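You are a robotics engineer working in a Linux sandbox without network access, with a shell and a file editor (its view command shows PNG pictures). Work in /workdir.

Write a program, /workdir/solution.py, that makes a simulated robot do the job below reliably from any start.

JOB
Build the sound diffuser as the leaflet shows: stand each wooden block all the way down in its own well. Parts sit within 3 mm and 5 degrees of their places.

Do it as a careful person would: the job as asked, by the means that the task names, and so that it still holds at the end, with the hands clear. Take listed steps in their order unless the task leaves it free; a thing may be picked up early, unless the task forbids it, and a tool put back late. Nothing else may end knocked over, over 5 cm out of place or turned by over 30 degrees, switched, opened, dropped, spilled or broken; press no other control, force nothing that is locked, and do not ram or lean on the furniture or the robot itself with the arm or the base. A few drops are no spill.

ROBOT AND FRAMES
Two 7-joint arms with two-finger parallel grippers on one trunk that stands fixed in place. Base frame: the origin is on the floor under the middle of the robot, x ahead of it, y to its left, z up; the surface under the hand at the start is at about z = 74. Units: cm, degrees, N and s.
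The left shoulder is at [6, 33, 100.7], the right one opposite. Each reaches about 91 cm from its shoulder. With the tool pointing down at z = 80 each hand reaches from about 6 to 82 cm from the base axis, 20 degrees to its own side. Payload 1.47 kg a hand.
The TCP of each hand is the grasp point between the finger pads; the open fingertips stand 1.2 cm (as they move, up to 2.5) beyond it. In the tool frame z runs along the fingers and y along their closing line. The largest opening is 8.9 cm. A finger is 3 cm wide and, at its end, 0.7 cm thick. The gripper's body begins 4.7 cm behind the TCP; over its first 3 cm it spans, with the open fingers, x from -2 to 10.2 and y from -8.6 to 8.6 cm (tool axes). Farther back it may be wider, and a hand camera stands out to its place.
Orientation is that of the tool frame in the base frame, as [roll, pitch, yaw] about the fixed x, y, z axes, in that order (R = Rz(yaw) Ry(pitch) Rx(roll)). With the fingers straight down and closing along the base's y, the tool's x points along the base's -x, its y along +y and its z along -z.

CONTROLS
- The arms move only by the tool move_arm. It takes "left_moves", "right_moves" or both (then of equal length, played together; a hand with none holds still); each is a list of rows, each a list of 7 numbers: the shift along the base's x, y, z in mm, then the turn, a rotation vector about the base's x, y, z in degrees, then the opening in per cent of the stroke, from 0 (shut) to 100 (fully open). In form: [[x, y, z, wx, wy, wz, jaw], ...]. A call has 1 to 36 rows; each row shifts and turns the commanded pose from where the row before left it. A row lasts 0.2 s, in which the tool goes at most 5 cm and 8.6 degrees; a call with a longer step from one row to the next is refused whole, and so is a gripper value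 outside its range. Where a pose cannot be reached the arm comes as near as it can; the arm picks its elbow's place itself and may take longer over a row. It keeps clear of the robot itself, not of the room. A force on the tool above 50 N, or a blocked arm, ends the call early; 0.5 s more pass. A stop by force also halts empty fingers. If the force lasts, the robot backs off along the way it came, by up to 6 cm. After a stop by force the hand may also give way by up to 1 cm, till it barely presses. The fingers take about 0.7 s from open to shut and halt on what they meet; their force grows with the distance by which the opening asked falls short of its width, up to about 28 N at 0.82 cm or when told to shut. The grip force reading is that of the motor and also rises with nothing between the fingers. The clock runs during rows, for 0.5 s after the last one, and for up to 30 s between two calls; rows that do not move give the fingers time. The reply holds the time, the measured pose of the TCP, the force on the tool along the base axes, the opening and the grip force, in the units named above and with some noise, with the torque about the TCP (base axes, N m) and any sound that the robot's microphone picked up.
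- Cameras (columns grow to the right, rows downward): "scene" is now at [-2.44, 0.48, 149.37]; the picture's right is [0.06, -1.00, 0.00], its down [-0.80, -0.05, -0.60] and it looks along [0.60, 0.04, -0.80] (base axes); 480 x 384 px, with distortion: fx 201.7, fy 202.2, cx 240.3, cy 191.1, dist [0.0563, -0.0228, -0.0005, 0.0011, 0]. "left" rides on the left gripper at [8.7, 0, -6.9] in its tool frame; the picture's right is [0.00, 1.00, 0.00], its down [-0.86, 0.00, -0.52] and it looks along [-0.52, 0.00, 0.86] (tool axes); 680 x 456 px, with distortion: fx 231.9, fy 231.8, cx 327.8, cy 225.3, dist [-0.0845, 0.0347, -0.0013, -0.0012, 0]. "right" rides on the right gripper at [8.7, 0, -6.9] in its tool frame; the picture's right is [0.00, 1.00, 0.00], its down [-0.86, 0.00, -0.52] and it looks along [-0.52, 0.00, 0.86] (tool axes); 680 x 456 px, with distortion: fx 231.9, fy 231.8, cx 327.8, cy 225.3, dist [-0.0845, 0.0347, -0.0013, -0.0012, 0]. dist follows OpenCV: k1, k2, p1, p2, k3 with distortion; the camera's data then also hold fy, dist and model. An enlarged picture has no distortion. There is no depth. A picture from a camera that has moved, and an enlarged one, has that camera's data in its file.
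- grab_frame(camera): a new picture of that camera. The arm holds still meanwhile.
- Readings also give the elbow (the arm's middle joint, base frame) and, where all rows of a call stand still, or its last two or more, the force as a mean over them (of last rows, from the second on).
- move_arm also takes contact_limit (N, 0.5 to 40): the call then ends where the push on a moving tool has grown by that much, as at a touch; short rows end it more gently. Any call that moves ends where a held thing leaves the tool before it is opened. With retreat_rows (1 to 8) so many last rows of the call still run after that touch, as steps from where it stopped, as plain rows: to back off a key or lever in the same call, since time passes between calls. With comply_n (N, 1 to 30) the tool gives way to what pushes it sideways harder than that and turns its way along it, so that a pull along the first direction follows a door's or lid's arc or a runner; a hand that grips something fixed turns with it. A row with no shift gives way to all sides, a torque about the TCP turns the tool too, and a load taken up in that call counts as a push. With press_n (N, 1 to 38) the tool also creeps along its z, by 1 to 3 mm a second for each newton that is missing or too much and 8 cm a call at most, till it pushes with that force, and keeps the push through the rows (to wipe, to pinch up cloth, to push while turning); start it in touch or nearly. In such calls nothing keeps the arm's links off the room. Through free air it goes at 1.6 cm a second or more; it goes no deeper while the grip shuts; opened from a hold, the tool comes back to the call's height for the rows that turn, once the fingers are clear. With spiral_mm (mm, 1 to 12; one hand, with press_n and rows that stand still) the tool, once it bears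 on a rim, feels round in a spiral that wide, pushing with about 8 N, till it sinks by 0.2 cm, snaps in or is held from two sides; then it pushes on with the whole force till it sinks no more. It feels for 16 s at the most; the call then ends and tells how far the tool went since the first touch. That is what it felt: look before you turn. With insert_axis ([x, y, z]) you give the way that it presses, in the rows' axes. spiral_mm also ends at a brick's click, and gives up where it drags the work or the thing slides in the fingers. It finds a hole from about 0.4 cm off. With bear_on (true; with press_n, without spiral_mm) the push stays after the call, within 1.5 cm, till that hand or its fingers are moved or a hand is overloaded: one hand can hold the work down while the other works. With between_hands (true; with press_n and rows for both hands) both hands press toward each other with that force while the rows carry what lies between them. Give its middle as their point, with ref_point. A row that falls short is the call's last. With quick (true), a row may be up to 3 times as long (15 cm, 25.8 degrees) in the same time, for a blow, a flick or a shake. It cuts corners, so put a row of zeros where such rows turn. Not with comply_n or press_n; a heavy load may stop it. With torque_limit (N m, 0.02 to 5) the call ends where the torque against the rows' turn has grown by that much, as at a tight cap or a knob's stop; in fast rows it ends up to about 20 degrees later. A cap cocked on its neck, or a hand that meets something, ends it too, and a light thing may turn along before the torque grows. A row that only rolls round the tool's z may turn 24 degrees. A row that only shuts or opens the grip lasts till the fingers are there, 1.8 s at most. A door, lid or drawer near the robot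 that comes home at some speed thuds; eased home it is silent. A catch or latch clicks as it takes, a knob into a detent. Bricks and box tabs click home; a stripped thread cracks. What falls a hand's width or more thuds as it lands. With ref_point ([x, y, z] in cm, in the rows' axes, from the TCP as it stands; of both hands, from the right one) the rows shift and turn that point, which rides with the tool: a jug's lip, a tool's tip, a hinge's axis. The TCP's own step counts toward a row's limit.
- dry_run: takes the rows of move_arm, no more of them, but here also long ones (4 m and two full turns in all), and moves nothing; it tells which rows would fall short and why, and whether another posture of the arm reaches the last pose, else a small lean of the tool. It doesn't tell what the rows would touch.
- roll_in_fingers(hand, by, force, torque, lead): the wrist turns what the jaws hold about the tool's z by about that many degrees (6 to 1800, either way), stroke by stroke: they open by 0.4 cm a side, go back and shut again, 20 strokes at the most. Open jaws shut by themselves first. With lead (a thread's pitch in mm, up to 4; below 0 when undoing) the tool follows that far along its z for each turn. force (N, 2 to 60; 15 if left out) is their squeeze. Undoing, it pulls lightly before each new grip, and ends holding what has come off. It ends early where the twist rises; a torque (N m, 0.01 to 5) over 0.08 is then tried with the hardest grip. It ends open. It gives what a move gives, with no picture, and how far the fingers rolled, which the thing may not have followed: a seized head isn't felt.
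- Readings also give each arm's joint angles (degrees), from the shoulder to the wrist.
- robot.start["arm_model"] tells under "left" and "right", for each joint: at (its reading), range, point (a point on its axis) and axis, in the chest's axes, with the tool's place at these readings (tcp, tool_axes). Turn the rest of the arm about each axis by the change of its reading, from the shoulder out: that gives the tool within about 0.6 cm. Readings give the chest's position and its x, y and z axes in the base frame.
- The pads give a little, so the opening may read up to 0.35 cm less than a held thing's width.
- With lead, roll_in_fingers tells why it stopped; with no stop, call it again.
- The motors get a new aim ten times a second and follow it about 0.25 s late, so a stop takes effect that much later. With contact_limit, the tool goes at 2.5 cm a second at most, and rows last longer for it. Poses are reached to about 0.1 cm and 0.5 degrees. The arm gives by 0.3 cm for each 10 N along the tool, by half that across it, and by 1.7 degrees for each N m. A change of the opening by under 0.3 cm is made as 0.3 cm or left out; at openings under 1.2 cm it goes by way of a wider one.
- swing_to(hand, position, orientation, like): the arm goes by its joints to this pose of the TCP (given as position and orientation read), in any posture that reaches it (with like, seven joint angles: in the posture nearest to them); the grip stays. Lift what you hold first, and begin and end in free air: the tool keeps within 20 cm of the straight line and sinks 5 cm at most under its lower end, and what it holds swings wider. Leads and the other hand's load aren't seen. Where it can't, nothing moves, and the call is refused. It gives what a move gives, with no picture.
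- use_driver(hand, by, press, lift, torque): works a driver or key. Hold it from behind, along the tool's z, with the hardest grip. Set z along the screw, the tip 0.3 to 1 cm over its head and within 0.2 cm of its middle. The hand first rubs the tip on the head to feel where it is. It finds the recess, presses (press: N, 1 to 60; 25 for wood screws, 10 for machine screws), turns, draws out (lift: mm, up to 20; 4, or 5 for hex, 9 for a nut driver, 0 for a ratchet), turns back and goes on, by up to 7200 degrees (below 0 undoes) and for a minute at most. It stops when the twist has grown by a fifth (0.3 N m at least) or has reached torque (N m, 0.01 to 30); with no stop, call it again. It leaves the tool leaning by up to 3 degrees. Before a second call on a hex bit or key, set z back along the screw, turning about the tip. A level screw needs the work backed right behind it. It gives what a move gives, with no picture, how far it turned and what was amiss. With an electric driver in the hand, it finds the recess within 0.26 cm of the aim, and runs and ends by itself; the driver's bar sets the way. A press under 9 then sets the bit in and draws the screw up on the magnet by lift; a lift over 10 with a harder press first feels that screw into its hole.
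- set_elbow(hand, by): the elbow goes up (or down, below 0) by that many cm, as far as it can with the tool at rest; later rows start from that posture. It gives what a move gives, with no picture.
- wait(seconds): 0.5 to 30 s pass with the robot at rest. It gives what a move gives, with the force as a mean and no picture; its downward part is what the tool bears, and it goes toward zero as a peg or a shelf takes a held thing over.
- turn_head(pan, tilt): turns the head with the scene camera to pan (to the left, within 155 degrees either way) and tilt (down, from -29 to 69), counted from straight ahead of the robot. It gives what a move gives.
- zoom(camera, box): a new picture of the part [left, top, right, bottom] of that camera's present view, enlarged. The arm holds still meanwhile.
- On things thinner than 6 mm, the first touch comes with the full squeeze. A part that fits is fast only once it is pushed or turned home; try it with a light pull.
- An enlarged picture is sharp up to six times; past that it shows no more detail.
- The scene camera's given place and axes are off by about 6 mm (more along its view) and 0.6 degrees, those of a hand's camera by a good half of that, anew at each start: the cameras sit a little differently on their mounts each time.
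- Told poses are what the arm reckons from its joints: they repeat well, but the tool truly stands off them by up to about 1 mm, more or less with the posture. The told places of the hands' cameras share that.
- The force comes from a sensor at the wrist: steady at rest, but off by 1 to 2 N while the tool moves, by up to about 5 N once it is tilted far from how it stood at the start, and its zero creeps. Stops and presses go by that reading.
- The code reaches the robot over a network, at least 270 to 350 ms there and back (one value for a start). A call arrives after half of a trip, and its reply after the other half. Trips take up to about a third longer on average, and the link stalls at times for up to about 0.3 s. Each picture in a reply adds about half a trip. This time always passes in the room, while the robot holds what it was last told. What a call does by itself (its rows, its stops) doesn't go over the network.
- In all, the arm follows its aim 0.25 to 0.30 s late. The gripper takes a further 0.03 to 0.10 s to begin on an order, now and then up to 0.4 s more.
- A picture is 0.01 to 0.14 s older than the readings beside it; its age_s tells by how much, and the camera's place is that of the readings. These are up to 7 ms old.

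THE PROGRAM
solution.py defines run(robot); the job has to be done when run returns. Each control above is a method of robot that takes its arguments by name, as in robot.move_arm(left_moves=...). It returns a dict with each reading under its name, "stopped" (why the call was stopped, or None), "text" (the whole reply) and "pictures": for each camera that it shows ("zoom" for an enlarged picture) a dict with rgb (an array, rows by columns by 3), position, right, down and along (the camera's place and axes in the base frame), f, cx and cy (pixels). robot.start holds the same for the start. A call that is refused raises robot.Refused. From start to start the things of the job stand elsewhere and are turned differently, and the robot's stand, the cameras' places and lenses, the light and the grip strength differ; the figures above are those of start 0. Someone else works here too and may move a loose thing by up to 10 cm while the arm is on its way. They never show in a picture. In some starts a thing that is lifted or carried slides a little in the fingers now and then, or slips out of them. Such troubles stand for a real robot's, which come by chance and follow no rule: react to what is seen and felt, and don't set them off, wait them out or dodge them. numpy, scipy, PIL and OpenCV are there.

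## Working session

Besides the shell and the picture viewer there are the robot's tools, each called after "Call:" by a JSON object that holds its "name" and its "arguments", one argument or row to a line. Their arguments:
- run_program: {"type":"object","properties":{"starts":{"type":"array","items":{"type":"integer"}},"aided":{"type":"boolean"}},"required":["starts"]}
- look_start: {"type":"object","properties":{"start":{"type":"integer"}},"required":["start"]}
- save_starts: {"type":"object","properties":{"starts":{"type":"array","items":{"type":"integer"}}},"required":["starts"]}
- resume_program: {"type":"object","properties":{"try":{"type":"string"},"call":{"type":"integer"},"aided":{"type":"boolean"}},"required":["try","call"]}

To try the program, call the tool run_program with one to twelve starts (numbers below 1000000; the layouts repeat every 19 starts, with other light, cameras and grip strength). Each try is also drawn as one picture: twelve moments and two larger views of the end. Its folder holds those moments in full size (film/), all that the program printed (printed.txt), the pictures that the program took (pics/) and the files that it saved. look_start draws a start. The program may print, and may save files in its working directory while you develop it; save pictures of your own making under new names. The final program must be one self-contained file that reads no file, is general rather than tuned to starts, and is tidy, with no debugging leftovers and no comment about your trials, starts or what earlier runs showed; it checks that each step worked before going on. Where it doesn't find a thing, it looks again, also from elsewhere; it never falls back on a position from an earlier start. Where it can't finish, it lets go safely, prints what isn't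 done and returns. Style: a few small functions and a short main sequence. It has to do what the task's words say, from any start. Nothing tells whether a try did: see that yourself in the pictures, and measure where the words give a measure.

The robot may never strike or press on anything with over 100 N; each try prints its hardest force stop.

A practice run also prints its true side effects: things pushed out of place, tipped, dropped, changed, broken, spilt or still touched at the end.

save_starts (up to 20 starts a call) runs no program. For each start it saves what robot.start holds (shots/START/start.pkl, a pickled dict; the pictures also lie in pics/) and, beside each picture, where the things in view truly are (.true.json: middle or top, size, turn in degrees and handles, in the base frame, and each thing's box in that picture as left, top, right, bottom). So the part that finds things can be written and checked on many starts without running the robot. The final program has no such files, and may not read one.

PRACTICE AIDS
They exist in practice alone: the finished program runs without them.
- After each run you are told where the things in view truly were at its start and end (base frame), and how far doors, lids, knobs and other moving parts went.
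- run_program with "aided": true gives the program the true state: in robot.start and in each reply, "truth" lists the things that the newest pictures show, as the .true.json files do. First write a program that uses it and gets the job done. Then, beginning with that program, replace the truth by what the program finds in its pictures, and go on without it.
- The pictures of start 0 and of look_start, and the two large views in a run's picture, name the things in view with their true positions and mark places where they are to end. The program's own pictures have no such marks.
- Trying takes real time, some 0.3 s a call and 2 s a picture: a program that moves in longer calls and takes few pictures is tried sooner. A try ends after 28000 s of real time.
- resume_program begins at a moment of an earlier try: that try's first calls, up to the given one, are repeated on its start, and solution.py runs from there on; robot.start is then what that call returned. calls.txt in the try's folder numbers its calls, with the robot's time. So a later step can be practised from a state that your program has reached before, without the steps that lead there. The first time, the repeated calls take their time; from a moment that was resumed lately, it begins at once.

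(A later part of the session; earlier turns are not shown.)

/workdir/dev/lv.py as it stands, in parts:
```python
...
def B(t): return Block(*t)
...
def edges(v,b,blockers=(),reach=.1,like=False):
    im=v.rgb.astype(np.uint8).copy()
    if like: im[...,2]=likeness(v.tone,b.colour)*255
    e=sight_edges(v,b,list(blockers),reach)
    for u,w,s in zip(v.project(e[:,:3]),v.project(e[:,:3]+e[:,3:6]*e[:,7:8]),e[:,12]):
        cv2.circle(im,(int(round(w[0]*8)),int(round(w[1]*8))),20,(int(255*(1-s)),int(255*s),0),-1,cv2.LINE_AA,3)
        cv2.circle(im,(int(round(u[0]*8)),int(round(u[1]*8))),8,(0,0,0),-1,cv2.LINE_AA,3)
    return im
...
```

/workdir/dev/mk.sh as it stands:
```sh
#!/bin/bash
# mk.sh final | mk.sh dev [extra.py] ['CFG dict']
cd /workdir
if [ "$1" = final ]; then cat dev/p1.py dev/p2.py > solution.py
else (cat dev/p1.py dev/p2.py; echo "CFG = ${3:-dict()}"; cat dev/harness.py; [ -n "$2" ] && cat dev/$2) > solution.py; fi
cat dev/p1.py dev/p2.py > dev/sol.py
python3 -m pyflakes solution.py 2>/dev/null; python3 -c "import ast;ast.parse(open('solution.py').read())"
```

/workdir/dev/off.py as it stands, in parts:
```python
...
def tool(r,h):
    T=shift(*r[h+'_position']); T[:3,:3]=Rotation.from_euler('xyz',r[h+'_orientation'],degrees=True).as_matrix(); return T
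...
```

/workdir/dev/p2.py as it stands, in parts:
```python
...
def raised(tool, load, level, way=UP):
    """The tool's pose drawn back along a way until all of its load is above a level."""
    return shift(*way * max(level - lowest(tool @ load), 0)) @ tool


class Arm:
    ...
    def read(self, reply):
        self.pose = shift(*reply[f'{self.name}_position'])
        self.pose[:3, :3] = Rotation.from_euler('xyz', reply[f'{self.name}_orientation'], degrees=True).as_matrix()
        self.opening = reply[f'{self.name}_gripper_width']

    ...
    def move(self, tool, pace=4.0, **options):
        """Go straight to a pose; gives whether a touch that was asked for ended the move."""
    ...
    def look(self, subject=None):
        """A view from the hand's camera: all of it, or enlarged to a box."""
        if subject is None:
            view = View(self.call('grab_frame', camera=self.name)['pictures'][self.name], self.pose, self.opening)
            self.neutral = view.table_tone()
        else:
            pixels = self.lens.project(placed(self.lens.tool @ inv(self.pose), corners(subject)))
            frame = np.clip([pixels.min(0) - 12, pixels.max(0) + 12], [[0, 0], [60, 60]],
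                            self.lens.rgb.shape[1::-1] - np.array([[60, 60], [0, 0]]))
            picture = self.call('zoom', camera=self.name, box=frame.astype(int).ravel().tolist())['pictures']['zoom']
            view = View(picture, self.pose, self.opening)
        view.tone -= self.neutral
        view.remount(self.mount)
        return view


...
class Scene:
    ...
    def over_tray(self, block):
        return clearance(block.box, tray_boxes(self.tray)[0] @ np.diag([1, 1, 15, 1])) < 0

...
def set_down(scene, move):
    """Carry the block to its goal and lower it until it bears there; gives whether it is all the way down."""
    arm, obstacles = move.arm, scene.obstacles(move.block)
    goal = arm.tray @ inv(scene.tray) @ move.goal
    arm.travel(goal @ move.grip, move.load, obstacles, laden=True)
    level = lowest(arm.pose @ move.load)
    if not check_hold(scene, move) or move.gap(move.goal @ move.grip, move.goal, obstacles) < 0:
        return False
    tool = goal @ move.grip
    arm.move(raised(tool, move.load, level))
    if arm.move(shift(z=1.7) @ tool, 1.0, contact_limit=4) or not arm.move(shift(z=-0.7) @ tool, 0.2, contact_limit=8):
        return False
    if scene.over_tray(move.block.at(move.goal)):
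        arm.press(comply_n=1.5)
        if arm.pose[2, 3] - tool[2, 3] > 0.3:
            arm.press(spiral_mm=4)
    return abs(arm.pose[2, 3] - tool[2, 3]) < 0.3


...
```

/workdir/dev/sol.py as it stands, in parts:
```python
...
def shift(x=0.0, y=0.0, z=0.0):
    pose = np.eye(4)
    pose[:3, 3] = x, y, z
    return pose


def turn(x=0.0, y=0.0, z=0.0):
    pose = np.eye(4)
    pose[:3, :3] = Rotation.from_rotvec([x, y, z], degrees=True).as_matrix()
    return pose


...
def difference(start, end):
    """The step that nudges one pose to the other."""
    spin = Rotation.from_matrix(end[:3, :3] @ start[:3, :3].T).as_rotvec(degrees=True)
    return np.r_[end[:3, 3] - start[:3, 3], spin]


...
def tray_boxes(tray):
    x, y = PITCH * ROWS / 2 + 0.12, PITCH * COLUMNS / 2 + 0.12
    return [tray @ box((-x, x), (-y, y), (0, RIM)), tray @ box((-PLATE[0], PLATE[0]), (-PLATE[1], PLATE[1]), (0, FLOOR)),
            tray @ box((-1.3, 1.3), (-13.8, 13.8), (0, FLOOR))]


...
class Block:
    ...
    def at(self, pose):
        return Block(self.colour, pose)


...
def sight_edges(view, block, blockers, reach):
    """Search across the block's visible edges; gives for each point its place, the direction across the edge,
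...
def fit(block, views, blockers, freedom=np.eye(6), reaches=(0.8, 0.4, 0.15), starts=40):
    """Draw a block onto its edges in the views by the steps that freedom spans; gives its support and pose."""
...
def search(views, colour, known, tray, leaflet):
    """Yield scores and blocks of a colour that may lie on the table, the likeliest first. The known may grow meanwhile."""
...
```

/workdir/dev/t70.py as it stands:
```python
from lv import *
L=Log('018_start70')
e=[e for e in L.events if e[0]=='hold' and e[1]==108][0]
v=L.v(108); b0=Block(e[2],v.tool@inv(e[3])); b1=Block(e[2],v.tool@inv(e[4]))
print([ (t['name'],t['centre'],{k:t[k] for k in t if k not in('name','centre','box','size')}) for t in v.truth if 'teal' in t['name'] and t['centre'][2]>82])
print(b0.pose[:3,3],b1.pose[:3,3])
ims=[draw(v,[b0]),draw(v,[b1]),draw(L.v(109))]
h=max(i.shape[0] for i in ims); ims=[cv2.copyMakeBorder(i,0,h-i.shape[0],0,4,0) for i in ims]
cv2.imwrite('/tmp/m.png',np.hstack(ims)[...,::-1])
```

View /tmp/m.png

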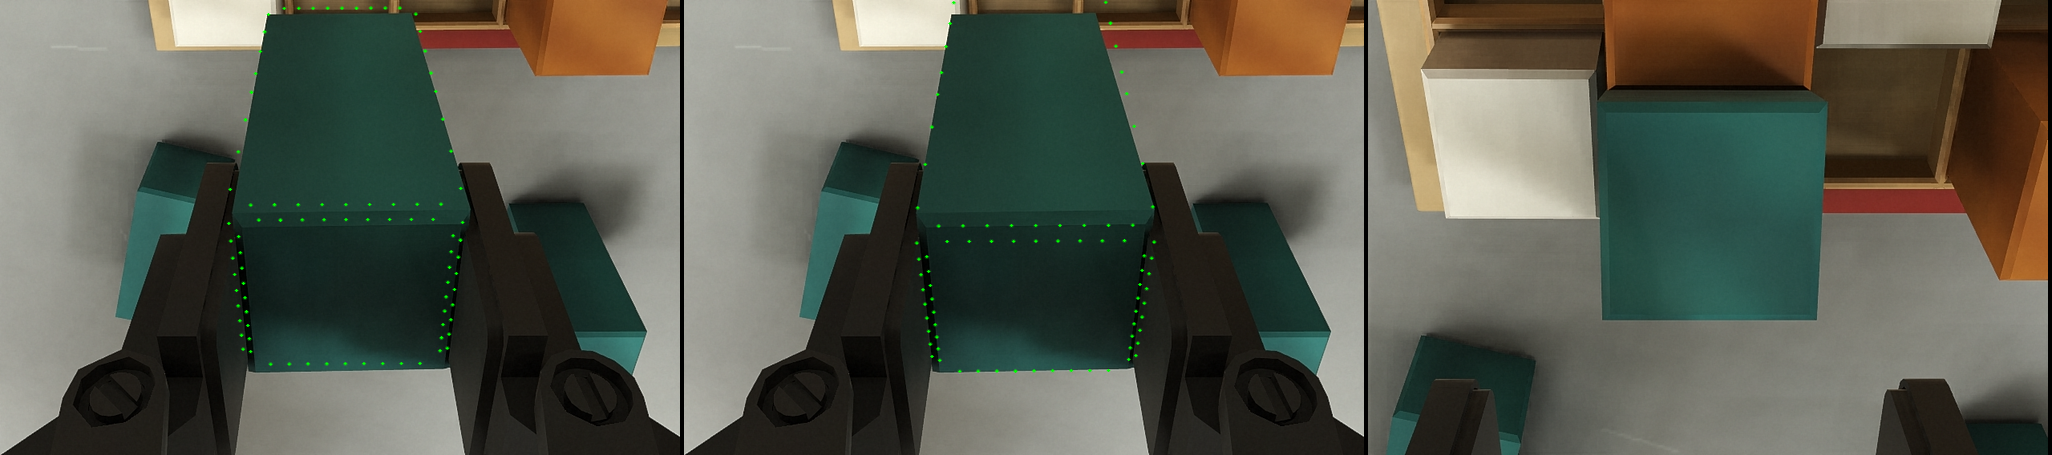

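```bash
cd /workdir; cat dev/t_hold.py; cat dev/tryvar.sh; grep -h "  hold True" runs/01[78]_*/out.txt | python3 -c "
import sys,re
n=0
for l in sys.stdin:
    m=re.search(r'hold True (\S+) \d+ \[(.*?)\] v (\d+).*err \[(.*?)\]',l)
    if not m: continue
    d=[float(x) for x in m[2].split()]; e=[float(x) for x in m[4].split()]; n+=1
    if max(map(abs,e))<3 and abs(d[2])>2.5: print(m[1],d,e)
print(n)"
```

```text
import sys,os,time; sys.path.insert(0,'/workdir/dev')
from lv import *
from multiprocessing import Pool
from types import SimpleNamespace as NS
exec(os.environ.get('PATCH',''))
def one(d):
    L=Log(d+'/log.pkl'); out=[]; st=int(d.split('start')[1]); rng=np.random.default_rng(st); prev=None
    for e in L.events:
        if e[0]=='hold' and prev=='pre' and not (st==30 and e[1]==88) and not(st==31 and e[1]==350):
            v=L.v(e[1]); bl=[B(t).box for t in e[5]]+tray_boxes(L.tray)
            arm=NS(pose=v.tool,look=lambda s:v); scene=NS(blockers=lambda b:bl)
            for kind in (0,1):
                g=e[3]
                if kind: g=inv(shift(rng.normal(0,.15),0,-rng.uniform(.2,1))@shift(z=1.5)@turn(y=rng.choice([0,1])*rng.uniform(-20,20))@shift(z=-1.5)@inv(g))
                m=NS(arm=arm,block=Block(e[2],np.eye(4)),grip=g); ok=sol.check_hold(scene,m)
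                foot=shift(z=-np.sign((v.tool@inv(e[3]))[2,2])*HEIGHTS[e[2]]/2)
                out.append((st,e[1],COLOURS.index(e[2]),kind,ok,*difference(inv(e[3])@foot,inv(m.grip)@foot)))
        prev=e[0]
    return out
if __name__=='__main__':
    t=time.time(); R=np.array(sum(Pool(2).map(one,sorted(glob.glob('/workdir/runs/'+os.environ.get('RUN','012')+'_start*'))),[]),float)
    for k in (0,1):
        for c in range(4):
            X=R[(R[:,2]==c)&(R[:,3]==k)]; bad=(np.abs(X[:,5])>.25)|(np.abs(X[:,7])>.3)|(np.abs(X[:,9])>2)|(X[:,4]==0)
            print(k,COLOURS[c],len(X),'bad',bad.sum(),'mean',X[~bad][:,[5,6,7,9]].mean(0),'sd',X[~bad][:,[5,6,7,9]].std(0),' '.join('%d/%d(%.1f %.1f %.0f)'%tuple(x[[0,1,5,7,9]]) for x in X[bad][:6]))
    print('%.0fs'%(time.time()-t))
#!/bin/bash
# tryvar.sh test.py 'old' 'new' ... : run a test on a patched copy of the program
t=$1; shift
python3 - "$@" <<'P'
import sys
p=open('/workdir/dev/p1.py').read()+open('/workdir/dev/p2.py').read()
for a,b in zip(sys.argv[1::2],sys.argv[2::2]):
    assert p.count(a)==1,(p.count(a),a); p=p.replace(a,b)
open('/workdir/dev/sol.py','w').write(p)
P
OMP_NUM_THREADS=1 python3 /workdir/dev/$t; cat /workdir/dev/p1.py /workdir/dev/p2.py > /workdir/dev/sol.py
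0.84 [0.08, 0.26, -3.05] [0.14, -0.03, -0.08]
0.87 [-0.14, 0.18, -2.89] [-0.05, 0.02, -0.03]
0.58 [0.44, -0.11, 2.99] [0.55, -0.09, 0.08]
0.68 [-0.38, -0.01, -3.42] [0.19, -0.03, 0.08]
0.53 [0.09, 0.11, 4.52] [-0.13, -0.16, -0.07]
0.76 [-0.05, -0.07, -3.7] [-0.03, -0.1, -0.01]
0.68 [0.11, -0.23, -3.46] [0.26, 0.08, 0.06]
0.81 [-0.09, -0.47, -4.37] [0.39, -0.17, 0.2]
0.88 [0.13, 0.26, 3.96] [0.11, -0.01, 0.15]
0.77 [0.16, 0.51, 2.77] [0.06, -0.12, 0.08]
0.79 [-0.02, 0.23, 4.27] [0.07, -0.04, 0.11]
0.71 [0.17, -0.18, 4.6] [0.14, -0.2, 0.15]
482
```

```bash
cd /workdir; cat >> dev/t70.py <<'E'
from types import SimpleNamespace as NS
bl=[B(t).box for t in e[5]]+tray_boxes(L.tray)
x, y, z = v.tool[:3, :3].T
freedom = np.array([[*x, 0, 0, 0], [*y, 0, 0, 0], [*z, 0, 0, 0], [0, 0, 0, *y]])
for sunk, swing in product((0, 0.8), (0, -7, 7)):
    guess = v.tool @ shift(z=1.5 + sunk) @ turn(y=swing) @ shift(z=-1.5) @ inv(e[3])
    su,p=fit(b0.at(guess),[v],bl,freedom); print(sunk,swing,round(su,2),difference(inv(e[3]),inv(v.tool)@p),len(sight_edges(v,b0.at(p),bl,.15)))
su,p=fit(b0,[v],bl,freedom,(.15,),4); print(su,difference(inv(e[3]),inv(v.tool)@p))
cv2.imwrite('/tmp/m.png',np.hstack([edges(v,b0.at(p),bl,.15),edges(v,b1,bl,.15)])[...,::-1])
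E
dev/py dev/t70.py; RUN=018 dev/py dev/t_hold.py
```

```text
[('teal diffuser block', [52.0, 10.0, 87.6], {'yaw': -91.0, 'tilt': 1, 'foot_top_z': [83.6, 91.7]})]
[51.97  9.89 87.57] [52.14  9.8  87.75]
0 0 0.68 [-0.04  0.08 -0.12  0.   -0.18  0.  ] 79
0 -7 0.68 [-0.03  0.08 -0.12  0.   -0.06 -0.  ] 79
0 7 0.69 [-0.04  0.08 -0.12  0.   -0.14 -0.  ] 79
0.8 0 0.68 [-0.02  0.08 -0.13 -0.    0.03 -0.  ] 79
0.8 -7 0.68 [ 0.01  0.08 -0.14 -0.    0.2  -0.  ] 79
0.8 7 0.68 [-0.01  0.08 -0.13 -0.    0.04 -0.  ] 79
0.6800339052071901 [-0.03  0.08 -0.13 -0.   -0.11  0.  ]
0 white 52 bad 4 mean [ 0.06  0.01 -0.05  0.14] sd [0.08 0.08 0.05 0.32] 62/39(0.3 0.5 1) 68/36(0.2 0.5 3) 68/213(0.0 0.0 0) 68/233(-0.1 0.7 -1)
0 orange 69 bad 8 mean [ 0.03  0.02 -0.02  0.03] sd [0.09 0.09 0.08 0.33] 60/82(0.1 0.5 -0) 60/85(0.2 0.1 2) 66/54(0.3 -0.1 0) 68/263(-0.0 0.0 4) 69/108(0.2 0.1 3) 69/111(-0.0 0.8 1)
0 teal 68 bad 12 mean [ 0.02  0.02 -0.01 -0.03] sd [0.1  0.09 0.1  0.4 ] 56/134(0.1 0.2 -2) 60/122(0.0 -0.2 2) 62/105(-0.2 -0.4 -1) 66/114(-0.3 0.0 -0) 67/120(0.4 0.4 1) 67/129(-0.1 -0.1 -3)
0 brown 46 bad 4 mean [ 0.03  0.05 -0.03 -0.05] sd [0.08 0.09 0.07 0.24] 60/179(0.0 0.6 -3) 62/143(-0.4 -0.1 -2) 69/274(-1.1 2.2 -14) 69/277(0.3 0.4 0)
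1 white 52 bad 6 mean [ 0.05  0.02 -0.05  0.14] sd [0.08 0.08 0.05 0.25] 61/33(-0.7 -2.3 -1) 62/39(0.3 0.5 0) 68/36(0.2 0.5 3) 68/213(0.1 -0.9 0) 68/233(-0.1 0.7 -1) 69/36(0.3 -0.0 1)
1 orange 69 bad 8 mean [ 0.03  0.02 -0.02  0.01] sd [0.09 0.09 0.08 0.38] 60/82(0.1 0.5 -0) 66/54(0.3 -0.1 0) 68/263(-0.0 0.0 4) 69/108(0.2 0.1 3) 69/111(-0.0 0.8 1) 69/162(0.3 0.0 -0)
1 teal 68 bad 11 mean [ 0.03  0.02 -0.01 -0.02] sd [0.1  0.09 0.09 0.26] 60/122(0.0 -0.1 2) 61/131(-1.1 0.5 -31) 62/105(-0.2 -0.4 -1) 66/114(-0.3 0.0 -0) 66/120(-0.9 -0.5 -32) 67/120(-0.8 -0.3 -28)
1 brown 46 bad 5 mean [ 0.03  0.05 -0.03 -0.04] sd [0.08 0.09 0.07 0.25] 60/179(-0.0 0.6 -2) 69/231(-0.6 -0.0 -4) 69/274(-1.0 2.1 -15) 69/277(0.3 0.4 0) 70/162(0.6 -0.1 3)
105s
```

View /tmp/m.png

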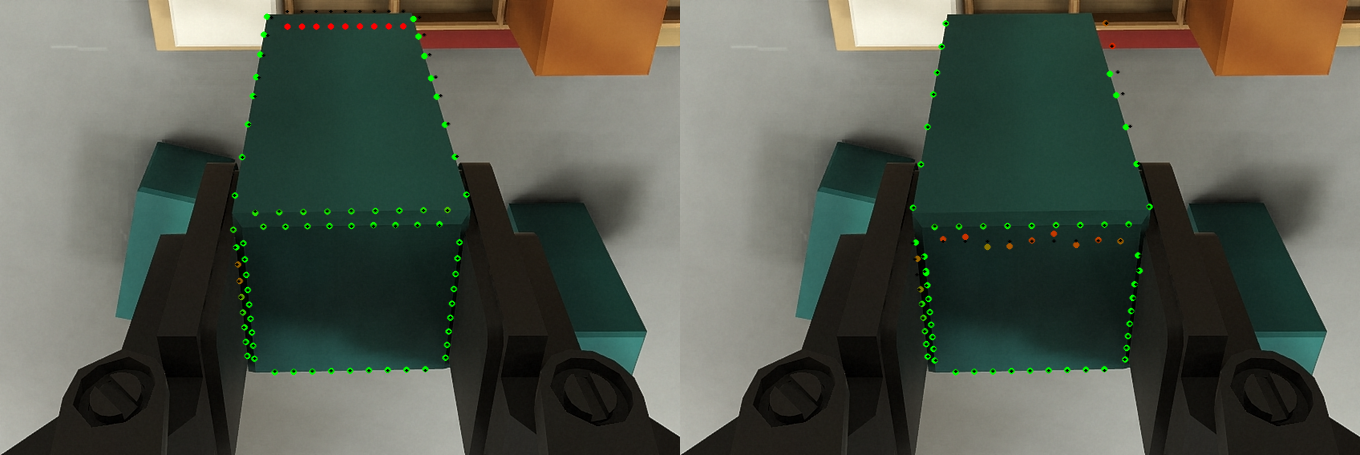

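```bash
cd /workdir; python3 - <<'E'
p='/workdir/dev/p2.py'; s=open(p).read()
def rep(a,b):
    global s
    assert s.count(a)==1,(s.count(a),a); s=s.replace(a,b)
rep("pixels.min(0) - 12, pixels.max(0) + 12","pixels.min(0) - 22, pixels.max(0) + 22")
rep('''    tool = goal @ move.grip
    arm.move(raised(tool, move.load, level))
    if arm.move(shift(z=1.7) @ tool, 1.0, contact_limit=4) or not arm.move(shift(z=-0.7) @ tool, 0.2, contact_limit=8):
        return False
    if scene.over_tray(move.block.at(move.goal)):
''','''    tool, into_well = goal @ move.grip, scene.over_tray(move.block.at(move.goal))
    arm.move(raised(tool, move.load, level))
    if arm.move(shift(z=1.7) @ tool, 1.0, contact_limit=4):
        return False
    if not arm.move(shift(z=-0.7) @ tool, 0.2, contact_limit=8 if into_well else 4):
        return False
    if into_well:
''')
open(p,'w').write(s)
E
dev/mk.sh dev; RUN='01[78]' dev/py dev/t_plan.py | cut -c1-250; N=8 dev/py dev/t_lying.py
```

```text
11 states
Counter({'direct': 437, 'blocked': 9, 'none': 1}) tmax 5.9
brown 83.0 42.0 96 5.2 15.4 0.4 | 
```

Call:
{"name": "run_program", "arguments": {
  "starts": [87,78,80,82,90,76,77,79,81,83,91,94]
}}

```text
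start 87: the program ran to its end; ended at 1189 s after 530 calls; force stops 0; side effects: none; picture: runs/019_start87/film.png
truly, at the start (base frame, cm): white diffuser block middle [66.2, -25.0, 75.5], turned -92.0 degrees; white diffuser block middle [76.2, 8.1, 75.5], turned -11.0 degrees; white diffuser block middle [69.1, 30.3, 75.5], turned -72.0 degrees; white diffuser block middle [55.2, 32.5, 75.5], turned -9.0 degrees; white diffuser block middle [46.7, -36.6, 75.5], turned 107.0 degrees; orange diffuser block middle [62.0, -40.6, 76.7], turned -55.0 degrees; orange diffuser block middle [70.5, -6.0, 76.7], turned -101.0 degrees; orange diffuser block middle [69.5, -41.3, 76.7], turned -35.0 degrees; orange diffuser block middle [54.9, 14.3, 76.7], turned -72.0 degrees; orange diffuser block middle [81.0, 25.1, 76.7], turned 139.0 degrees; teal diffuser block middle [45.6, 15.0, 78.0], turned -8.0 degrees; teal diffuser block middle [71.7, 1.9, 78.0], turned -3.0 degrees; teal diffuser block middle [79.8, -31.5, 78.0], turned 178.0 degrees; teal diffuser block middle [45.2, -7.5, 78.0], turned 83.0 degrees; brown diffuser block middle [55.2, -21.7, 79.2], turned 26.0 degrees; brown diffuser block middle [63.1, 24.0, 79.2], turned 103.0 degrees
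truly, at the end (base frame, cm): white diffuser block middle [56.0, -4.0, 76.7], turned -90.0 degrees; white diffuser block middle [56.0, -12.1, 76.7], turned -90.0 degrees; white diffuser block middle [64.0, 0.0, 76.7], turned -90.0 degrees; white diffuser block middle [52.0, 4.0, 76.7], turned 0.0 degrees; white diffuser block middle [60.0, -8.0, 76.7], turned 90.0 degrees; orange diffuser block middle [52.0, -8.0, 77.9], turned 0.0 degrees; orange diffuser block middle [64.0, -4.0, 77.9], turned 0.0 degrees; orange diffuser block middle [64.0, -12.0, 77.9], turned 0.0 degrees; orange diffuser block middle [56.0, 0.0, 77.9], turned -90.0 degrees; orange diffuser block middle [60.0, 4.0, 77.9], turned 180.0 degrees; teal diffuser block middle [52.0, 0.0, 79.2], turned -90.0 degrees; teal diffuser block middle [56.0, -8.1, 79.2], turned 0.0 degrees; teal diffuser block middle [60.0, -12.0, 79.2], turned 180.0 degrees; teal diffuser block middle [64.0, 3.9, 79.2], turned 90.0 degrees; brown diffuser block middle [64.0, -8.0, 80.4], turned 0.0 degrees; brown diffuser block middle [52.0, -12.0, 80.4], turned 90.0 degrees
the fingers missed the white block
stopped in row 7 (left hand): the held thing left the tool; the commanded pose is now the measured one
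All blocks are seated.

start 78: the program ran to its end; ended at 1915 s after 872 calls; force stops 0; side effects: none; picture: runs/019_start78/film.png
truly, at the start (base frame, cm): white diffuser block middle [41.4, -26.7, 75.5], turned 173.0 degrees; white diffuser block middle [67.2, 31.7, 75.5], turned 177.0 degrees; white diffuser block middle [50.5, 1.7, 75.5], turned -176.0 degrees; white diffuser block middle [79.6, 19.1, 75.5], turned 100.0 degrees; white diffuser block middle [62.6, -27.5, 75.5], turned -16.0 degrees; orange diffuser block middle [68.5, -36.5, 76.7], turned -119.0 degrees; orange diffuser block middle [52.9, -20.6, 76.7], turned 27.0 degrees; orange diffuser block middle [69.9, -18.2, 76.7], turned -174.0 degrees; orange diffuser block middle [62.2, 46.9, 76.7], turned 94.0 degrees; orange diffuser block middle [78.3, 6.3, 76.7], turned 45.0 degrees; teal diffuser block middle [57.3, 29.5, 78.0], turned -32.0 degrees; teal diffuser block middle [72.8, -28.5, 78.0], turned -119.0 degrees; teal diffuser block middle [85.0, -34.1, 78.0], turned -146.0 degrees; teal diffuser block middle [48.1, 9.7, 78.0], turned 133.0 degrees; brown diffuser block middle [78.0, -21.4, 79.2], turned -97.0 degrees; brown diffuser block middle [69.2, 20.4, 79.2], turned -122.0 degrees
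truly, at the end (base frame, cm): 
stopped in row 8 (left hand): the held thing left the tool; the commanded pose is now the measured one
the fingers missed the white block
stopped in row 14 (left hand): the held thing left the tool; the commanded pose is now the measured one
stopped in row 10 (right hand): the held thing left the tool; the commanded pose is now the measured one
stopped in row 8 (right hand): the held thing left the tool; the commanded pose is now the measured one
stopped in row 5 (right hand): the held thing left the tool; the commanded pose is now the measured one
stopped in row 4 (left hand): the held thing left the tool; the commanded pose is now the measured one
All blocks are seated.

start 80: the program ran to its end; ended at 1586 s after 711 calls; force stops 0; side effects: none; picture: runs/019_start80/film.png
truly, at the start (base frame, cm): white diffuser block middle [43.5, 3.9, 75.5], turned 37.0 degrees; white diffuser block middle [47.9, 38.6, 75.5], turned 112.0 degrees; white diffuser block middle [80.3, 29.5, 75.5], turned 154.0 degrees; white diffuser block middle [37.3, 50.9, 75.5], turned 147.0 degrees; white diffuser block middle [40.6, 14.8, 75.5], turned 66.0 degrees; orange diffuser block middle [52.1, -29.8, 76.7], turned 175.0 degrees; orange diffuser block middle [46.6, -18.2, 76.7], turned -177.0 degrees; orange diffuser block middle [75.5, 8.5, 76.7], turned 173.0 degrees; orange diffuser block middle [71.8, -0.9, 76.7], turned 166.0 degrees; orange diffuser block middle [75.5, 37.1, 76.7], turned 39.0 degrees; teal diffuser block middle [31.1, 23.0, 78.0], turned -76.0 degrees; teal diffuser block middle [56.6, -12.4, 78.0], turned 46.0 degrees; teal diffuser block middle [67.0, -14.0, 78.0], turned 172.0 degrees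; teal diffuser block middle [77.3, 50.5, 78.0], turned -172.0 degrees; brown diffuser block middle [69.4, -27.7, 79.2], turned 47.0 degrees; brown diffuser block middle [53.6, 29.7, 79.2], turned 8.0 degrees
truly, at the end (base frame, cm): white diffuser block middle [56.0, 3.0, 76.7], turned 90.0 degrees; white diffuser block middle [64.0, 15.0, 76.7], turned 0.0 degrees; white diffuser block middle [60.0, 7.0, 76.7], turned -180.0 degrees; white diffuser block middle [52.0, 19.0, 76.7], turned 90.0 degrees; white diffuser block middle [56.0, 11.0, 76.7], turned 90.0 degrees; orange diffuser block middle [64.0, 3.0, 77.9], turned -180.0 degrees; orange diffuser block middle [52.0, 7.0, 77.9], turned 180.0 degrees; orange diffuser block middle [64.0, 11.0, 77.9], turned 90.0 degrees; orange diffuser block middle [56.0, 15.0, 77.9], turned -90.0 degrees; orange diffuser block middle [60.0, 19.0, 77.9], turned 0.0 degrees; teal diffuser block middle [52.0, 15.0, 79.2], turned 0.0 degrees; teal diffuser block middle [56.0, 7.0, 79.2], turned 90.0 degrees; teal diffuser block middle [60.0, 3.0, 79.2], turned 90.0 degrees; teal diffuser block middle [64.0, 19.0, 79.2], turned -180.0 degrees; brown diffuser block middle [52.0, 3.0, 80.4], turned 90.0 degrees; brown diffuser block middle [56.0, 19.0, 80.4], turned 0.0 degrees
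stopped in row 11 (right hand): the held thing left the tool; the commanded pose is now the measured one
the fingers missed the orange block
the fingers missed the orange block
the fingers missed the orange block
the orange block would not go down
All blocks are seated.

start 82: the program ran to its end; ended at 1022 s after 447 calls; force stops 0; side effects: none; picture: runs/019_start82/film.png
truly, at the start (base frame, cm): white diffuser block middle [60.5, -25.0, 75.5], turned -125.0 degrees; white diffuser block middle [59.1, 52.9, 75.5], turned -154.0 degrees; white diffuser block middle [59.0, 28.8, 75.5], turned -179.0 degrees; white diffuser block middle [74.7, 17.5, 75.5], turned 169.0 degrees; white diffuser block middle [51.4, -2.5, 75.5], turned -15.0 degrees; orange diffuser block middle [58.8, -12.6, 76.7], turned -113.0 degrees; orange diffuser block middle [50.7, -21.3, 76.7], turned -49.0 degrees; orange diffuser block middle [46.4, 14.3, 76.7], turned -8.0 degrees; orange diffuser block middle [85.2, 38.0, 76.7], turned -44.0 degrees; orange diffuser block middle [55.2, 43.4, 76.7], turned -52.0 degrees; teal diffuser block middle [46.5, 29.4, 78.0], turned 25.0 degrees; teal diffuser block middle [76.1, -3.6, 78.0], turned -65.0 degrees; teal diffuser block middle [75.8, 6.3, 78.0], turned 178.0 degrees; teal diffuser block middle [69.4, 33.0, 78.0], turned 4.0 degrees; brown diffuser block middle [45.7, -12.4, 79.2], turned 31.0 degrees; brown diffuser block middle [49.0, 38.0, 79.2], turned -103.0 degrees
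truly, at the end (base frame, cm): white diffuser block middle [61.0, 3.0, 76.7], turned -180.0 degrees; white diffuser block middle [57.0, 19.0, 76.7], turned -180.0 degrees; white diffuser block middle [69.0, 15.0, 76.7], turned -180.0 degrees; white diffuser block middle [65.0, 6.9, 76.7], turned 180.0 degrees; white diffuser block middle [61.0, 11.0, 76.7], turned 0.0 degrees; orange diffuser block middle [69.0, 10.9, 77.9], turned 180.0 degrees; orange diffuser block middle [57.0, 7.0, 77.9], turned -90.0 degrees; orange diffuser block middle [61.0, 14.9, 77.9], turned -90.0 degrees; orange diffuser block middle [69.0, 3.0, 77.9], turned 0.0 degrees; orange diffuser block middle [65.0, 19.0, 77.9], turned -90.0 degrees; teal diffuser block middle [57.0, 15.0, 79.2], turned 0.0 degrees; teal diffuser block middle [65.0, 3.0, 79.2], turned -90.0 degrees; teal diffuser block middle [61.0, 6.9, 79.2], turned 180.0 degrees; teal diffuser block middle [69.0, 18.9, 79.2], turned 0.0 degrees; brown diffuser block middle [69.0, 7.0, 80.4], turned 90.0 degrees; brown diffuser block middle [65.0, 10.9, 80.4], turned -90.0 degrees
All blocks are seated.

start 90: the program ran to its end; ended at 1111 s after 495 calls; force stops 0; side effects: none; picture: runs/019_start90/film.png
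truly, at the start (base frame, cm): white diffuser block middle [60.2, -31.4, 75.5], turned -69.0 degrees; white diffuser block middle [48.3, 27.1, 75.5], turned 147.0 degrees; white diffuser block middle [64.5, 57.4, 75.5], turned 56.0 degrees; white diffuser block middle [71.4, 23.6, 75.5], turned 178.0 degrees; white diffuser block middle [35.9, -14.8, 75.5], turned 117.0 degrees; orange diffuser block middle [34.7, -8.2, 76.7], turned 146.0 degrees; orange diffuser block middle [56.7, -19.1, 76.7], turned 90.0 degrees; orange diffuser block middle [74.9, -27.5, 76.7], turned -25.0 degrees; orange diffuser block middle [61.9, 38.5, 76.7], turned 96.0 degrees; orange diffuser block middle [72.0, 30.0, 76.7], turned -102.0 degrees; teal diffuser block middle [50.3, 41.1, 78.0], turned 74.0 degrees; teal diffuser block middle [53.5, -5.0, 78.0], turned 163.0 degrees; teal diffuser block middle [36.0, -25.5, 78.0], turned 178.0 degrees; teal diffuser block middle [64.6, 27.1, 78.0], turned -6.0 degrees; brown diffuser block middle [72.0, 16.5, 79.2], turned -125.0 degrees; brown diffuser block middle [36.5, 25.7, 79.2], turned -6.0 degrees
truly, at the end (base frame, cm): white diffuser block middle [56.0, 3.0, 76.7], turned 0.0 degrees; white diffuser block middle [64.0, 15.0, 76.7], turned -180.0 degrees; white diffuser block middle [52.0, 19.0, 76.7], turned 0.0 degrees; white diffuser block middle [60.0, 6.9, 76.7], turned -90.0 degrees; white diffuser block middle [56.0, 10.9, 76.7], turned 180.0 degrees; orange diffuser block middle [56.0, 15.0, 77.9], turned -180.0 degrees; orange diffuser block middle [64.0, 3.0, 77.9], turned 90.0 degrees; orange diffuser block middle [52.0, 7.0, 77.9], turned 0.0 degrees; orange diffuser block middle [60.0, 18.9, 77.9], turned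 90.0 degrees; orange diffuser block middle [64.0, 10.9, 77.9], turned 90.0 degrees; teal diffuser block middle [64.0, 19.0, 79.2], turned 90.0 degrees; teal diffuser block middle [56.0, 7.0, 79.2], turned 180.0 degrees; teal diffuser block middle [60.0, 3.0, 79.2], turned -90.0 degrees; teal diffuser block middle [52.0, 15.0, 79.2], turned 0.0 degrees; brown diffuser block middle [64.0, 7.0, 80.4], turned -90.0 degrees; brown diffuser block middle [60.0, 11.0, 80.4], turned 0.0 degrees
the fingers missed the white block
All blocks are seated.

start 76: the program ran to its end; ended at 1019 s after 437 calls; force stops 0; side effects: none; picture: runs/019_start76/film.png
truly, at the start (base frame, cm): white diffuser block middle [68.4, -15.2, 75.5], turned -91.0 degrees; white diffuser block middle [67.9, 42.1, 75.5], turned -99.0 degrees; white diffuser block middle [46.2, 34.1, 75.5], turned 143.0 degrees; white diffuser block middle [60.6, 51.3, 75.5], turned -55.0 degrees; white diffuser block middle [48.8, -23.8, 75.5], turned 114.0 degrees; orange diffuser block middle [42.1, -14.2, 76.7], turned -119.0 degrees; orange diffuser block middle [58.3, -33.5, 76.7], turned 31.0 degrees; orange diffuser block middle [67.6, -27.4, 76.7], turned -126.0 degrees; orange diffuser block middle [32.2, 33.9, 76.7], turned 177.0 degrees; orange diffuser block middle [52.8, 37.2, 76.7], turned -18.0 degrees; teal diffuser block middle [75.7, 29.7, 78.0], turned -164.0 degrees; teal diffuser block middle [37.8, -24.9, 78.0], turned 14.0 degrees; teal diffuser block middle [44.3, -7.6, 78.0], turned 142.0 degrees; teal diffuser block middle [43.7, 15.5, 78.0], turned 29.0 degrees; brown diffuser block middle [71.7, 18.4, 79.2], turned 68.0 degrees; brown diffuser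 block middle [59.4, 43.2, 79.2], turned -72.0 degrees
truly, at the end (base frame, cm): white diffuser block middle [60.0, 2.0, 76.7], turned -90.0 degrees; white diffuser block middle [64.0, 10.0, 76.7], turned -90.0 degrees; white diffuser block middle [56.0, 5.9, 76.7], turned 180.0 degrees; white diffuser block middle [52.0, 14.0, 76.7], turned -90.0 degrees; white diffuser block middle [56.0, -2.0, 76.7], turned 90.0 degrees; orange diffuser block middle [64.0, 6.0, 77.9], turned -90.0 degrees; orange diffuser block middle [52.0, 2.0, 77.9], turned 0.0 degrees; orange diffuser block middle [64.0, -2.0, 77.9], turned 0.0 degrees; orange diffuser block middle [56.0, 9.9, 77.9], turned 90.0 degrees; orange diffuser block middle [60.0, 13.9, 77.9], turned 0.0 degrees; teal diffuser block middle [64.0, 14.0, 79.2], turned 180.0 degrees; teal diffuser block middle [60.0, -2.0, 79.2], turned 0.0 degrees; teal diffuser block middle [56.0, 2.0, 79.2], turned 180.0 degrees; teal diffuser block middle [52.0, 9.9, 79.2], turned 90.0 degrees; brown diffuser block middle [64.0, 2.0, 80.4], turned 90.0 degrees; brown diffuser block middle [56.0, 14.0, 80.4], turned -90.0 degrees
All blocks are seated.

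start 77: the program ran to its end; ended at 1134 s after 508 calls; force stops 0; side effects: none; picture: runs/019_start77/film.png
truly, at the start (base frame, cm): white diffuser block middle [78.2, -21.1, 75.5], turned -58.0 degrees; white diffuser block middle [73.0, 14.9, 75.5], turned -128.0 degrees; white diffuser block middle [40.1, 34.8, 75.5], turned 165.0 degrees; white diffuser block middle [64.9, 46.8, 75.5], turned 60.0 degrees; white diffuser block middle [62.6, -6.6, 75.5], turned -173.0 degrees; orange diffuser block middle [45.6, -19.9, 76.7], turned -28.0 degrees; orange diffuser block middle [52.8, -23.1, 76.7], turned 71.0 degrees; orange diffuser block middle [73.7, -14.0, 76.7], turned -103.0 degrees; orange diffuser block middle [68.2, 25.8, 76.7], turned -56.0 degrees; orange diffuser block middle [75.2, 25.0, 76.7], turned 96.0 degrees; teal diffuser block middle [53.8, 42.8, 78.0], turned -59.0 degrees; teal diffuser block middle [65.6, -21.3, 78.0], turned -40.0 degrees; teal diffuser block middle [35.0, -19.2, 78.0], turned 126.0 degrees; teal diffuser block middle [42.6, 14.8, 78.0], turned -2.0 degrees; brown diffuser block middle [46.6, -0.5, 79.2], turned -95.0 degrees; brown diffuser block middle [47.0, 24.4, 79.2], turned 54.0 degrees
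truly, at the end (base frame, cm): white diffuser block middle [56.0, 3.0, 76.7], turned -90.0 degrees; white diffuser block middle [52.0, 18.9, 76.7], turned 0.0 degrees; white diffuser block middle [56.0, 10.9, 76.7], turned 180.0 degrees; white diffuser block middle [64.0, 15.0, 76.7], turned 90.0 degrees; white diffuser block middle [60.0, 7.0, 76.7], turned 180.0 degrees; orange diffuser block middle [64.0, 3.0, 77.9], turned 90.0 degrees; orange diffuser block middle [52.0, 7.0, 77.9], turned 90.0 degrees; orange diffuser block middle [56.0, 15.0, 77.9], turned 0.0 degrees; orange diffuser block middle [60.1, 19.0, 77.9], turned 0.0 degrees; orange diffuser block middle [64.0, 10.9, 77.9], turned 0.0 degrees; teal diffuser block middle [64.0, 18.9, 79.2], turned -90.0 degrees; teal diffuser block middle [60.0, 3.0, 79.2], turned -90.0 degrees; teal diffuser block middle [56.0, 7.0, 79.2], turned -180.0 degrees; teal diffuser block middle [52.0, 14.9, 79.2], turned 0.0 degrees; brown diffuser block middle [60.0, 10.9, 80.4], turned -90.0 degrees; brown diffuser block middle [64.0, 6.9, 80.4], turned 90.0 degrees
stopped in row 5 (left hand): the held thing left the tool; the commanded pose is now the measured one
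All blocks are seated.

start 79: the program ran to its end; ended at 1246 s after 547 calls; force stops 0; side effects: none; picture: runs/019_start79/film.png
truly, at the start (base frame, cm): white diffuser block middle [45.2, -20.6, 75.5], turned 105.0 degrees; white diffuser block middle [44.5, 16.1, 75.5], turned 134.0 degrees; white diffuser block middle [35.1, 18.9, 75.5], turned 4.0 degrees; white diffuser block middle [33.6, 31.8, 75.5], turned 104.0 degrees; white diffuser block middle [44.1, -11.8, 75.5], turned 8.0 degrees; orange diffuser block middle [64.3, -33.8, 76.7], turned 131.0 degrees; orange diffuser block middle [62.6, -43.0, 76.7], turned 39.0 degrees; orange diffuser block middle [37.7, -22.1, 76.7], turned -33.0 degrees; orange diffuser block middle [53.7, 29.7, 76.7], turned -60.0 degrees; orange diffuser block middle [56.1, 38.4, 76.7], turned -9.0 degrees; teal diffuser block middle [64.5, 23.5, 78.0], turned 51.0 degrees; teal diffuser block middle [76.7, -27.3, 78.0], turned 94.0 degrees; teal diffuser block middle [52.4, -16.2, 78.0], turned -30.0 degrees; teal diffuser block middle [38.7, -3.0, 78.0], turned 13.0 degrees; brown diffuser block middle [45.4, -36.0, 79.2], turned -178.0 degrees; brown diffuser block middle [74.3, 13.7, 79.2], turned -43.0 degrees
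truly, at the end (base frame, cm): white diffuser block middle [56.0, -7.0, 76.7], turned 90.0 degrees; white diffuser block middle [64.0, 5.0, 76.7], turned 180.0 degrees; white diffuser block middle [56.0, 1.0, 76.7], turned -90.0 degrees; white diffuser block middle [52.0, 9.0, 76.7], turned 90.0 degrees; white diffuser block middle [60.0, -3.0, 76.7], turned 0.0 degrees; orange diffuser block middle [52.0, -3.0, 77.9], turned 90.0 degrees; orange diffuser block middle [64.0, -7.0, 77.9], turned 90.0 degrees; orange diffuser block middle [64.0, 0.9, 77.9], turned -90.0 degrees; orange diffuser block middle [56.0, 5.0, 77.9], turned 180.0 degrees; orange diffuser block middle [60.0, 9.0, 77.9], turned 0.0 degrees; teal diffuser block middle [64.0, 9.0, 79.2], turned 90.0 degrees; teal diffuser block middle [60.0, -7.0, 79.2], turned 90.0 degrees; teal diffuser block middle [56.0, -3.0, 79.2], turned -90.0 degrees; teal diffuser block middle [52.0, 4.9, 79.2], turned 90.0 degrees; brown diffuser block middle [52.0, -7.1, 80.4], turned 180.0 degrees; brown diffuser block middle [56.0, 8.9, 80.4], turned 0.0 degrees
stopped in row 5 (left hand): the held thing left the tool; the commanded pose is now the measured one
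stopped in row 4 (right hand): the held thing left the tool; the commanded pose is now the measured one
All blocks are seated.

start 81: the program ran to its end; ended at 1536 s after 702 calls; force stops 0; side effects: none; picture: runs/019_start81/film.png
truly, at the start (base frame, cm): white diffuser block middle [70.8, -18.7, 75.5], turned -164.0 degrees; white diffuser block middle [63.9, 7.4, 75.5], turned 169.0 degrees; white diffuser block middle [70.3, -12.3, 75.5], turned 44.0 degrees; white diffuser block middle [45.0, 11.6, 75.5], turned 56.0 degrees; white diffuser block middle [73.5, -31.5, 75.5], turned -177.0 degrees; orange diffuser block middle [38.8, -37.3, 76.7], turned -163.0 degrees; orange diffuser block middle [68.8, -45.2, 76.7], turned 59.0 degrees; orange diffuser block middle [55.9, -34.7, 76.7], turned 8.0 degrees; orange diffuser block middle [49.8, 23.1, 76.7], turned -137.0 degrees; orange diffuser block middle [74.4, 28.1, 76.7], turned 3.0 degrees; teal diffuser block middle [70.1, 1.3, 78.0], turned 56.0 degrees; teal diffuser block middle [42.9, -5.7, 78.0], turned -116.0 degrees; teal diffuser block middle [64.2, -31.1, 78.0], turned -25.0 degrees; teal diffuser block middle [56.4, 8.8, 78.0], turned -173.0 degrees; brown diffuser block middle [77.2, -50.0, 79.2], turned -55.0 degrees; brown diffuser block middle [61.6, 31.4, 79.2], turned 154.0 degrees
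truly, at the end (base frame, cm): 
the fingers missed the white block
stopped in row 6 (right hand): the held thing left the tool; the commanded pose is now the measured one
stopped in row 5 (left hand): the held thing left the tool; the commanded pose is now the measured one
stopped in row 5 (right hand): the held thing left the tool; the commanded pose is now the measured one
All blocks are seated.

start 83: the program ran to its end; ended at 1086 s after 484 calls; force stops 0; side effects: none; picture: runs/019_start83/film.png
truly, at the start (base frame, cm): white diffuser block middle [40.6, -37.0, 75.5], turned -131.0 degrees; white diffuser block middle [41.4, 2.2, 75.5], turned -41.0 degrees; white diffuser block middle [60.8, 31.0, 75.5], turned 142.0 degrees; white diffuser block middle [59.6, 17.5, 75.5], turned 161.0 degrees; white diffuser block middle [75.8, -9.4, 75.5], turned 13.0 degrees; orange diffuser block middle [51.7, -37.8, 76.7], turned 38.0 degrees; orange diffuser block middle [69.4, -25.5, 76.7], turned -110.0 degrees; orange diffuser block middle [57.7, -24.8, 76.7], turned -84.0 degrees; orange diffuser block middle [44.3, -11.3, 76.7], turned 21.0 degrees; orange diffuser block middle [48.8, 34.7, 76.7], turned -17.0 degrees; teal diffuser block middle [71.4, 0.9, 78.0], turned 86.0 degrees; teal diffuser block middle [76.5, -29.7, 78.0], turned -10.0 degrees; teal diffuser block middle [47.6, -26.1, 78.0], turned -116.0 degrees; teal diffuser block middle [72.2, 15.0, 78.0], turned -143.0 degrees; brown diffuser block middle [80.0, -36.6, 79.2], turned -175.0 degrees; brown diffuser block middle [46.1, 23.2, 79.2], turned 40.0 degrees
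truly, at the end (base frame, cm): white diffuser block middle [56.0, -12.0, 76.7], turned -90.0 degrees; white diffuser block middle [56.0, -4.1, 76.7], turned -90.0 degrees; white diffuser block middle [52.0, 3.9, 76.7], turned 180.0 degrees; white diffuser block middle [64.0, -0.1, 76.7], turned 180.0 degrees; white diffuser block middle [60.0, -8.1, 76.7], turned 0.0 degrees; orange diffuser block middle [64.0, -12.0, 77.9], turned 90.0 degrees; orange diffuser block middle [52.0, -8.0, 77.9], turned -90.0 degrees; orange diffuser block middle [64.0, -4.0, 77.9], turned 0.0 degrees; orange diffuser block middle [56.0, 0.0, 77.9], turned 0.0 degrees; orange diffuser block middle [60.0, 3.9, 77.9], turned 0.0 degrees; teal diffuser block middle [52.0, -0.1, 79.2], turned 90.0 degrees; teal diffuser block middle [60.0, -12.0, 79.2], turned 0.0 degrees; teal diffuser block middle [56.0, -8.0, 79.2], turned -90.0 degrees; teal diffuser block middle [64.0, 3.9, 79.2], turned -180.0 degrees; brown diffuser block middle [64.0, -8.1, 80.4], turned 180.0 degrees; brown diffuser block middle [60.0, -4.0, 80.4], turned 90.0 degrees
the fingers missed the white block
All blocks are seated.

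start 91: the program ran to its end; ended at 930 s after 413 calls; force stops 0; side effects: none; picture: runs/019_start91/film.png
truly, at the start (base frame, cm): white diffuser block middle [68.8, -12.4, 75.5], turned -129.0 degrees; white diffuser block middle [45.3, 29.8, 75.5], turned 34.0 degrees; white diffuser block middle [54.2, 48.6, 75.5], turned -147.0 degrees; white diffuser block middle [62.3, 38.0, 75.5], turned 170.0 degrees; white diffuser block middle [62.2, -19.8, 75.5], turned -171.0 degrees; orange diffuser block middle [43.1, 18.6, 76.7], turned 162.0 degrees; orange diffuser block middle [72.9, -5.7, 76.7], turned 106.0 degrees; orange diffuser block middle [59.3, 0.8, 76.7], turned -42.0 degrees; orange diffuser block middle [34.3, 27.0, 76.7], turned -48.0 degrees; orange diffuser block middle [62.9, 51.5, 76.7], turned 132.0 degrees; teal diffuser block middle [75.8, 25.4, 78.0], turned 31.0 degrees; teal diffuser block middle [40.9, -5.9, 78.0], turned 83.0 degrees; teal diffuser block middle [34.6, -21.9, 78.0], turned -117.0 degrees; teal diffuser block middle [47.7, 55.4, 78.0], turned -38.0 degrees; brown diffuser block middle [65.3, 4.8, 79.2], turned -4.0 degrees; brown diffuser block middle [51.8, 36.5, 79.2], turned 86.0 degrees
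truly, at the end (base frame, cm): white diffuser block middle [56.0, 21.0, 76.7], turned -90.0 degrees; white diffuser block middle [52.0, 29.0, 76.7], turned 90.0 degrees; white diffuser block middle [64.0, 25.0, 76.7], turned -90.0 degrees; white diffuser block middle [60.0, 17.0, 76.7], turned 90.0 degrees; white diffuser block middle [56.0, 13.0, 76.7], turned -180.0 degrees; orange diffuser block middle [64.0, 21.0, 77.9], turned 180.0 degrees; orange diffuser block middle [52.0, 17.0, 77.9], turned -180.0 degrees; orange diffuser block middle [64.0, 13.0, 77.9], turned 180.0 degrees; orange diffuser block middle [56.0, 25.0, 77.9], turned 0.0 degrees; orange diffuser block middle [60.0, 29.0, 77.9], turned 90.0 degrees; teal diffuser block middle [64.0, 29.0, 79.2], turned 0.0 degrees; teal diffuser block middle [56.0, 17.0, 79.2], turned 90.0 degrees; teal diffuser block middle [60.0, 13.0, 79.2], turned -90.0 degrees; teal diffuser block middle [52.0, 25.0, 79.2], turned -90.0 degrees; brown diffuser block middle [64.0, 17.0, 80.4], turned 0.0 degrees; brown diffuser block middle [56.0, 29.0, 80.4], turned 90.0 degrees
All blocks are seated.

start 94: the program ran to its end; ended at 1007 s after 436 calls; force stops 0; side effects: none; picture: runs/019_start94/film.png
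truly, at the start (base frame, cm): white diffuser block middle [73.3, -23.8, 75.5], turned -177.0 degrees; white diffuser block middle [40.7, -4.5, 75.5], turned 141.0 degrees; white diffuser block middle [42.5, -16.0, 75.5], turned -158.0 degrees; white diffuser block middle [71.7, 13.3, 75.5], turned 97.0 degrees; white diffuser block middle [40.0, -34.9, 75.5], turned 179.0 degrees; orange diffuser block middle [54.5, -27.1, 76.7], turned -79.0 degrees; orange diffuser block middle [71.0, -9.5, 76.7], turned -2.0 degrees; orange diffuser block middle [62.1, -24.6, 76.7], turned -144.0 degrees; orange diffuser block middle [69.5, -16.4, 76.7], turned -147.0 degrees; orange diffuser block middle [70.4, 2.3, 76.7], turned -94.0 degrees; teal diffuser block middle [45.1, 25.2, 78.0], turned -170.0 degrees; teal diffuser block middle [47.1, -25.4, 78.0], turned 65.0 degrees; teal diffuser block middle [60.3, -41.4, 78.0], turned 81.0 degrees; teal diffuser block middle [71.3, 24.2, 78.0], turned 1.0 degrees; brown diffuser block middle [75.8, -33.6, 79.2], turned -2.0 degrees; brown diffuser block middle [59.9, 15.0, 79.2], turned -71.0 degrees
truly, at the end (base frame, cm): white diffuser block middle [60.0, -8.0, 76.7], turned 90.0 degrees; white diffuser block middle [52.0, 4.0, 76.7], turned -180.0 degrees; white diffuser block middle [56.0, -4.0, 76.7], turned -90.0 degrees; white diffuser block middle [64.0, -0.1, 76.7], turned 90.0 degrees; white diffuser block middle [56.0, -12.0, 76.7], turned 180.0 degrees; orange diffuser block middle [64.0, -12.0, 77.9], turned -90.0 degrees; orange diffuser block middle [56.0, -0.1, 77.9], turned 0.0 degrees; orange diffuser block middle [52.0, -8.0, 77.9], turned 180.0 degrees; orange diffuser block middle [64.0, -4.0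, 77.9], turned 0.0 degrees; orange diffuser block middle [60.0, 3.9, 77.9], turned -90.0 degrees; teal diffuser block middle [52.0, 0.0, 79.2], turned 180.0 degrees; teal diffuser block middle [56.0, -8.0, 79.2], turned 90.0 degrees; teal diffuser block middle [60.0, -12.0, 79.2], turned 90.0 degrees; teal diffuser block middle [64.0, 4.0, 79.2], turned 0.0 degrees; brown diffuser block middle [64.0, -8.0, 80.4], turned 0.0 degrees; brown diffuser block middle [52.0, -12.1, 80.4], turned -90.0 degrees
All blocks are seated.
```

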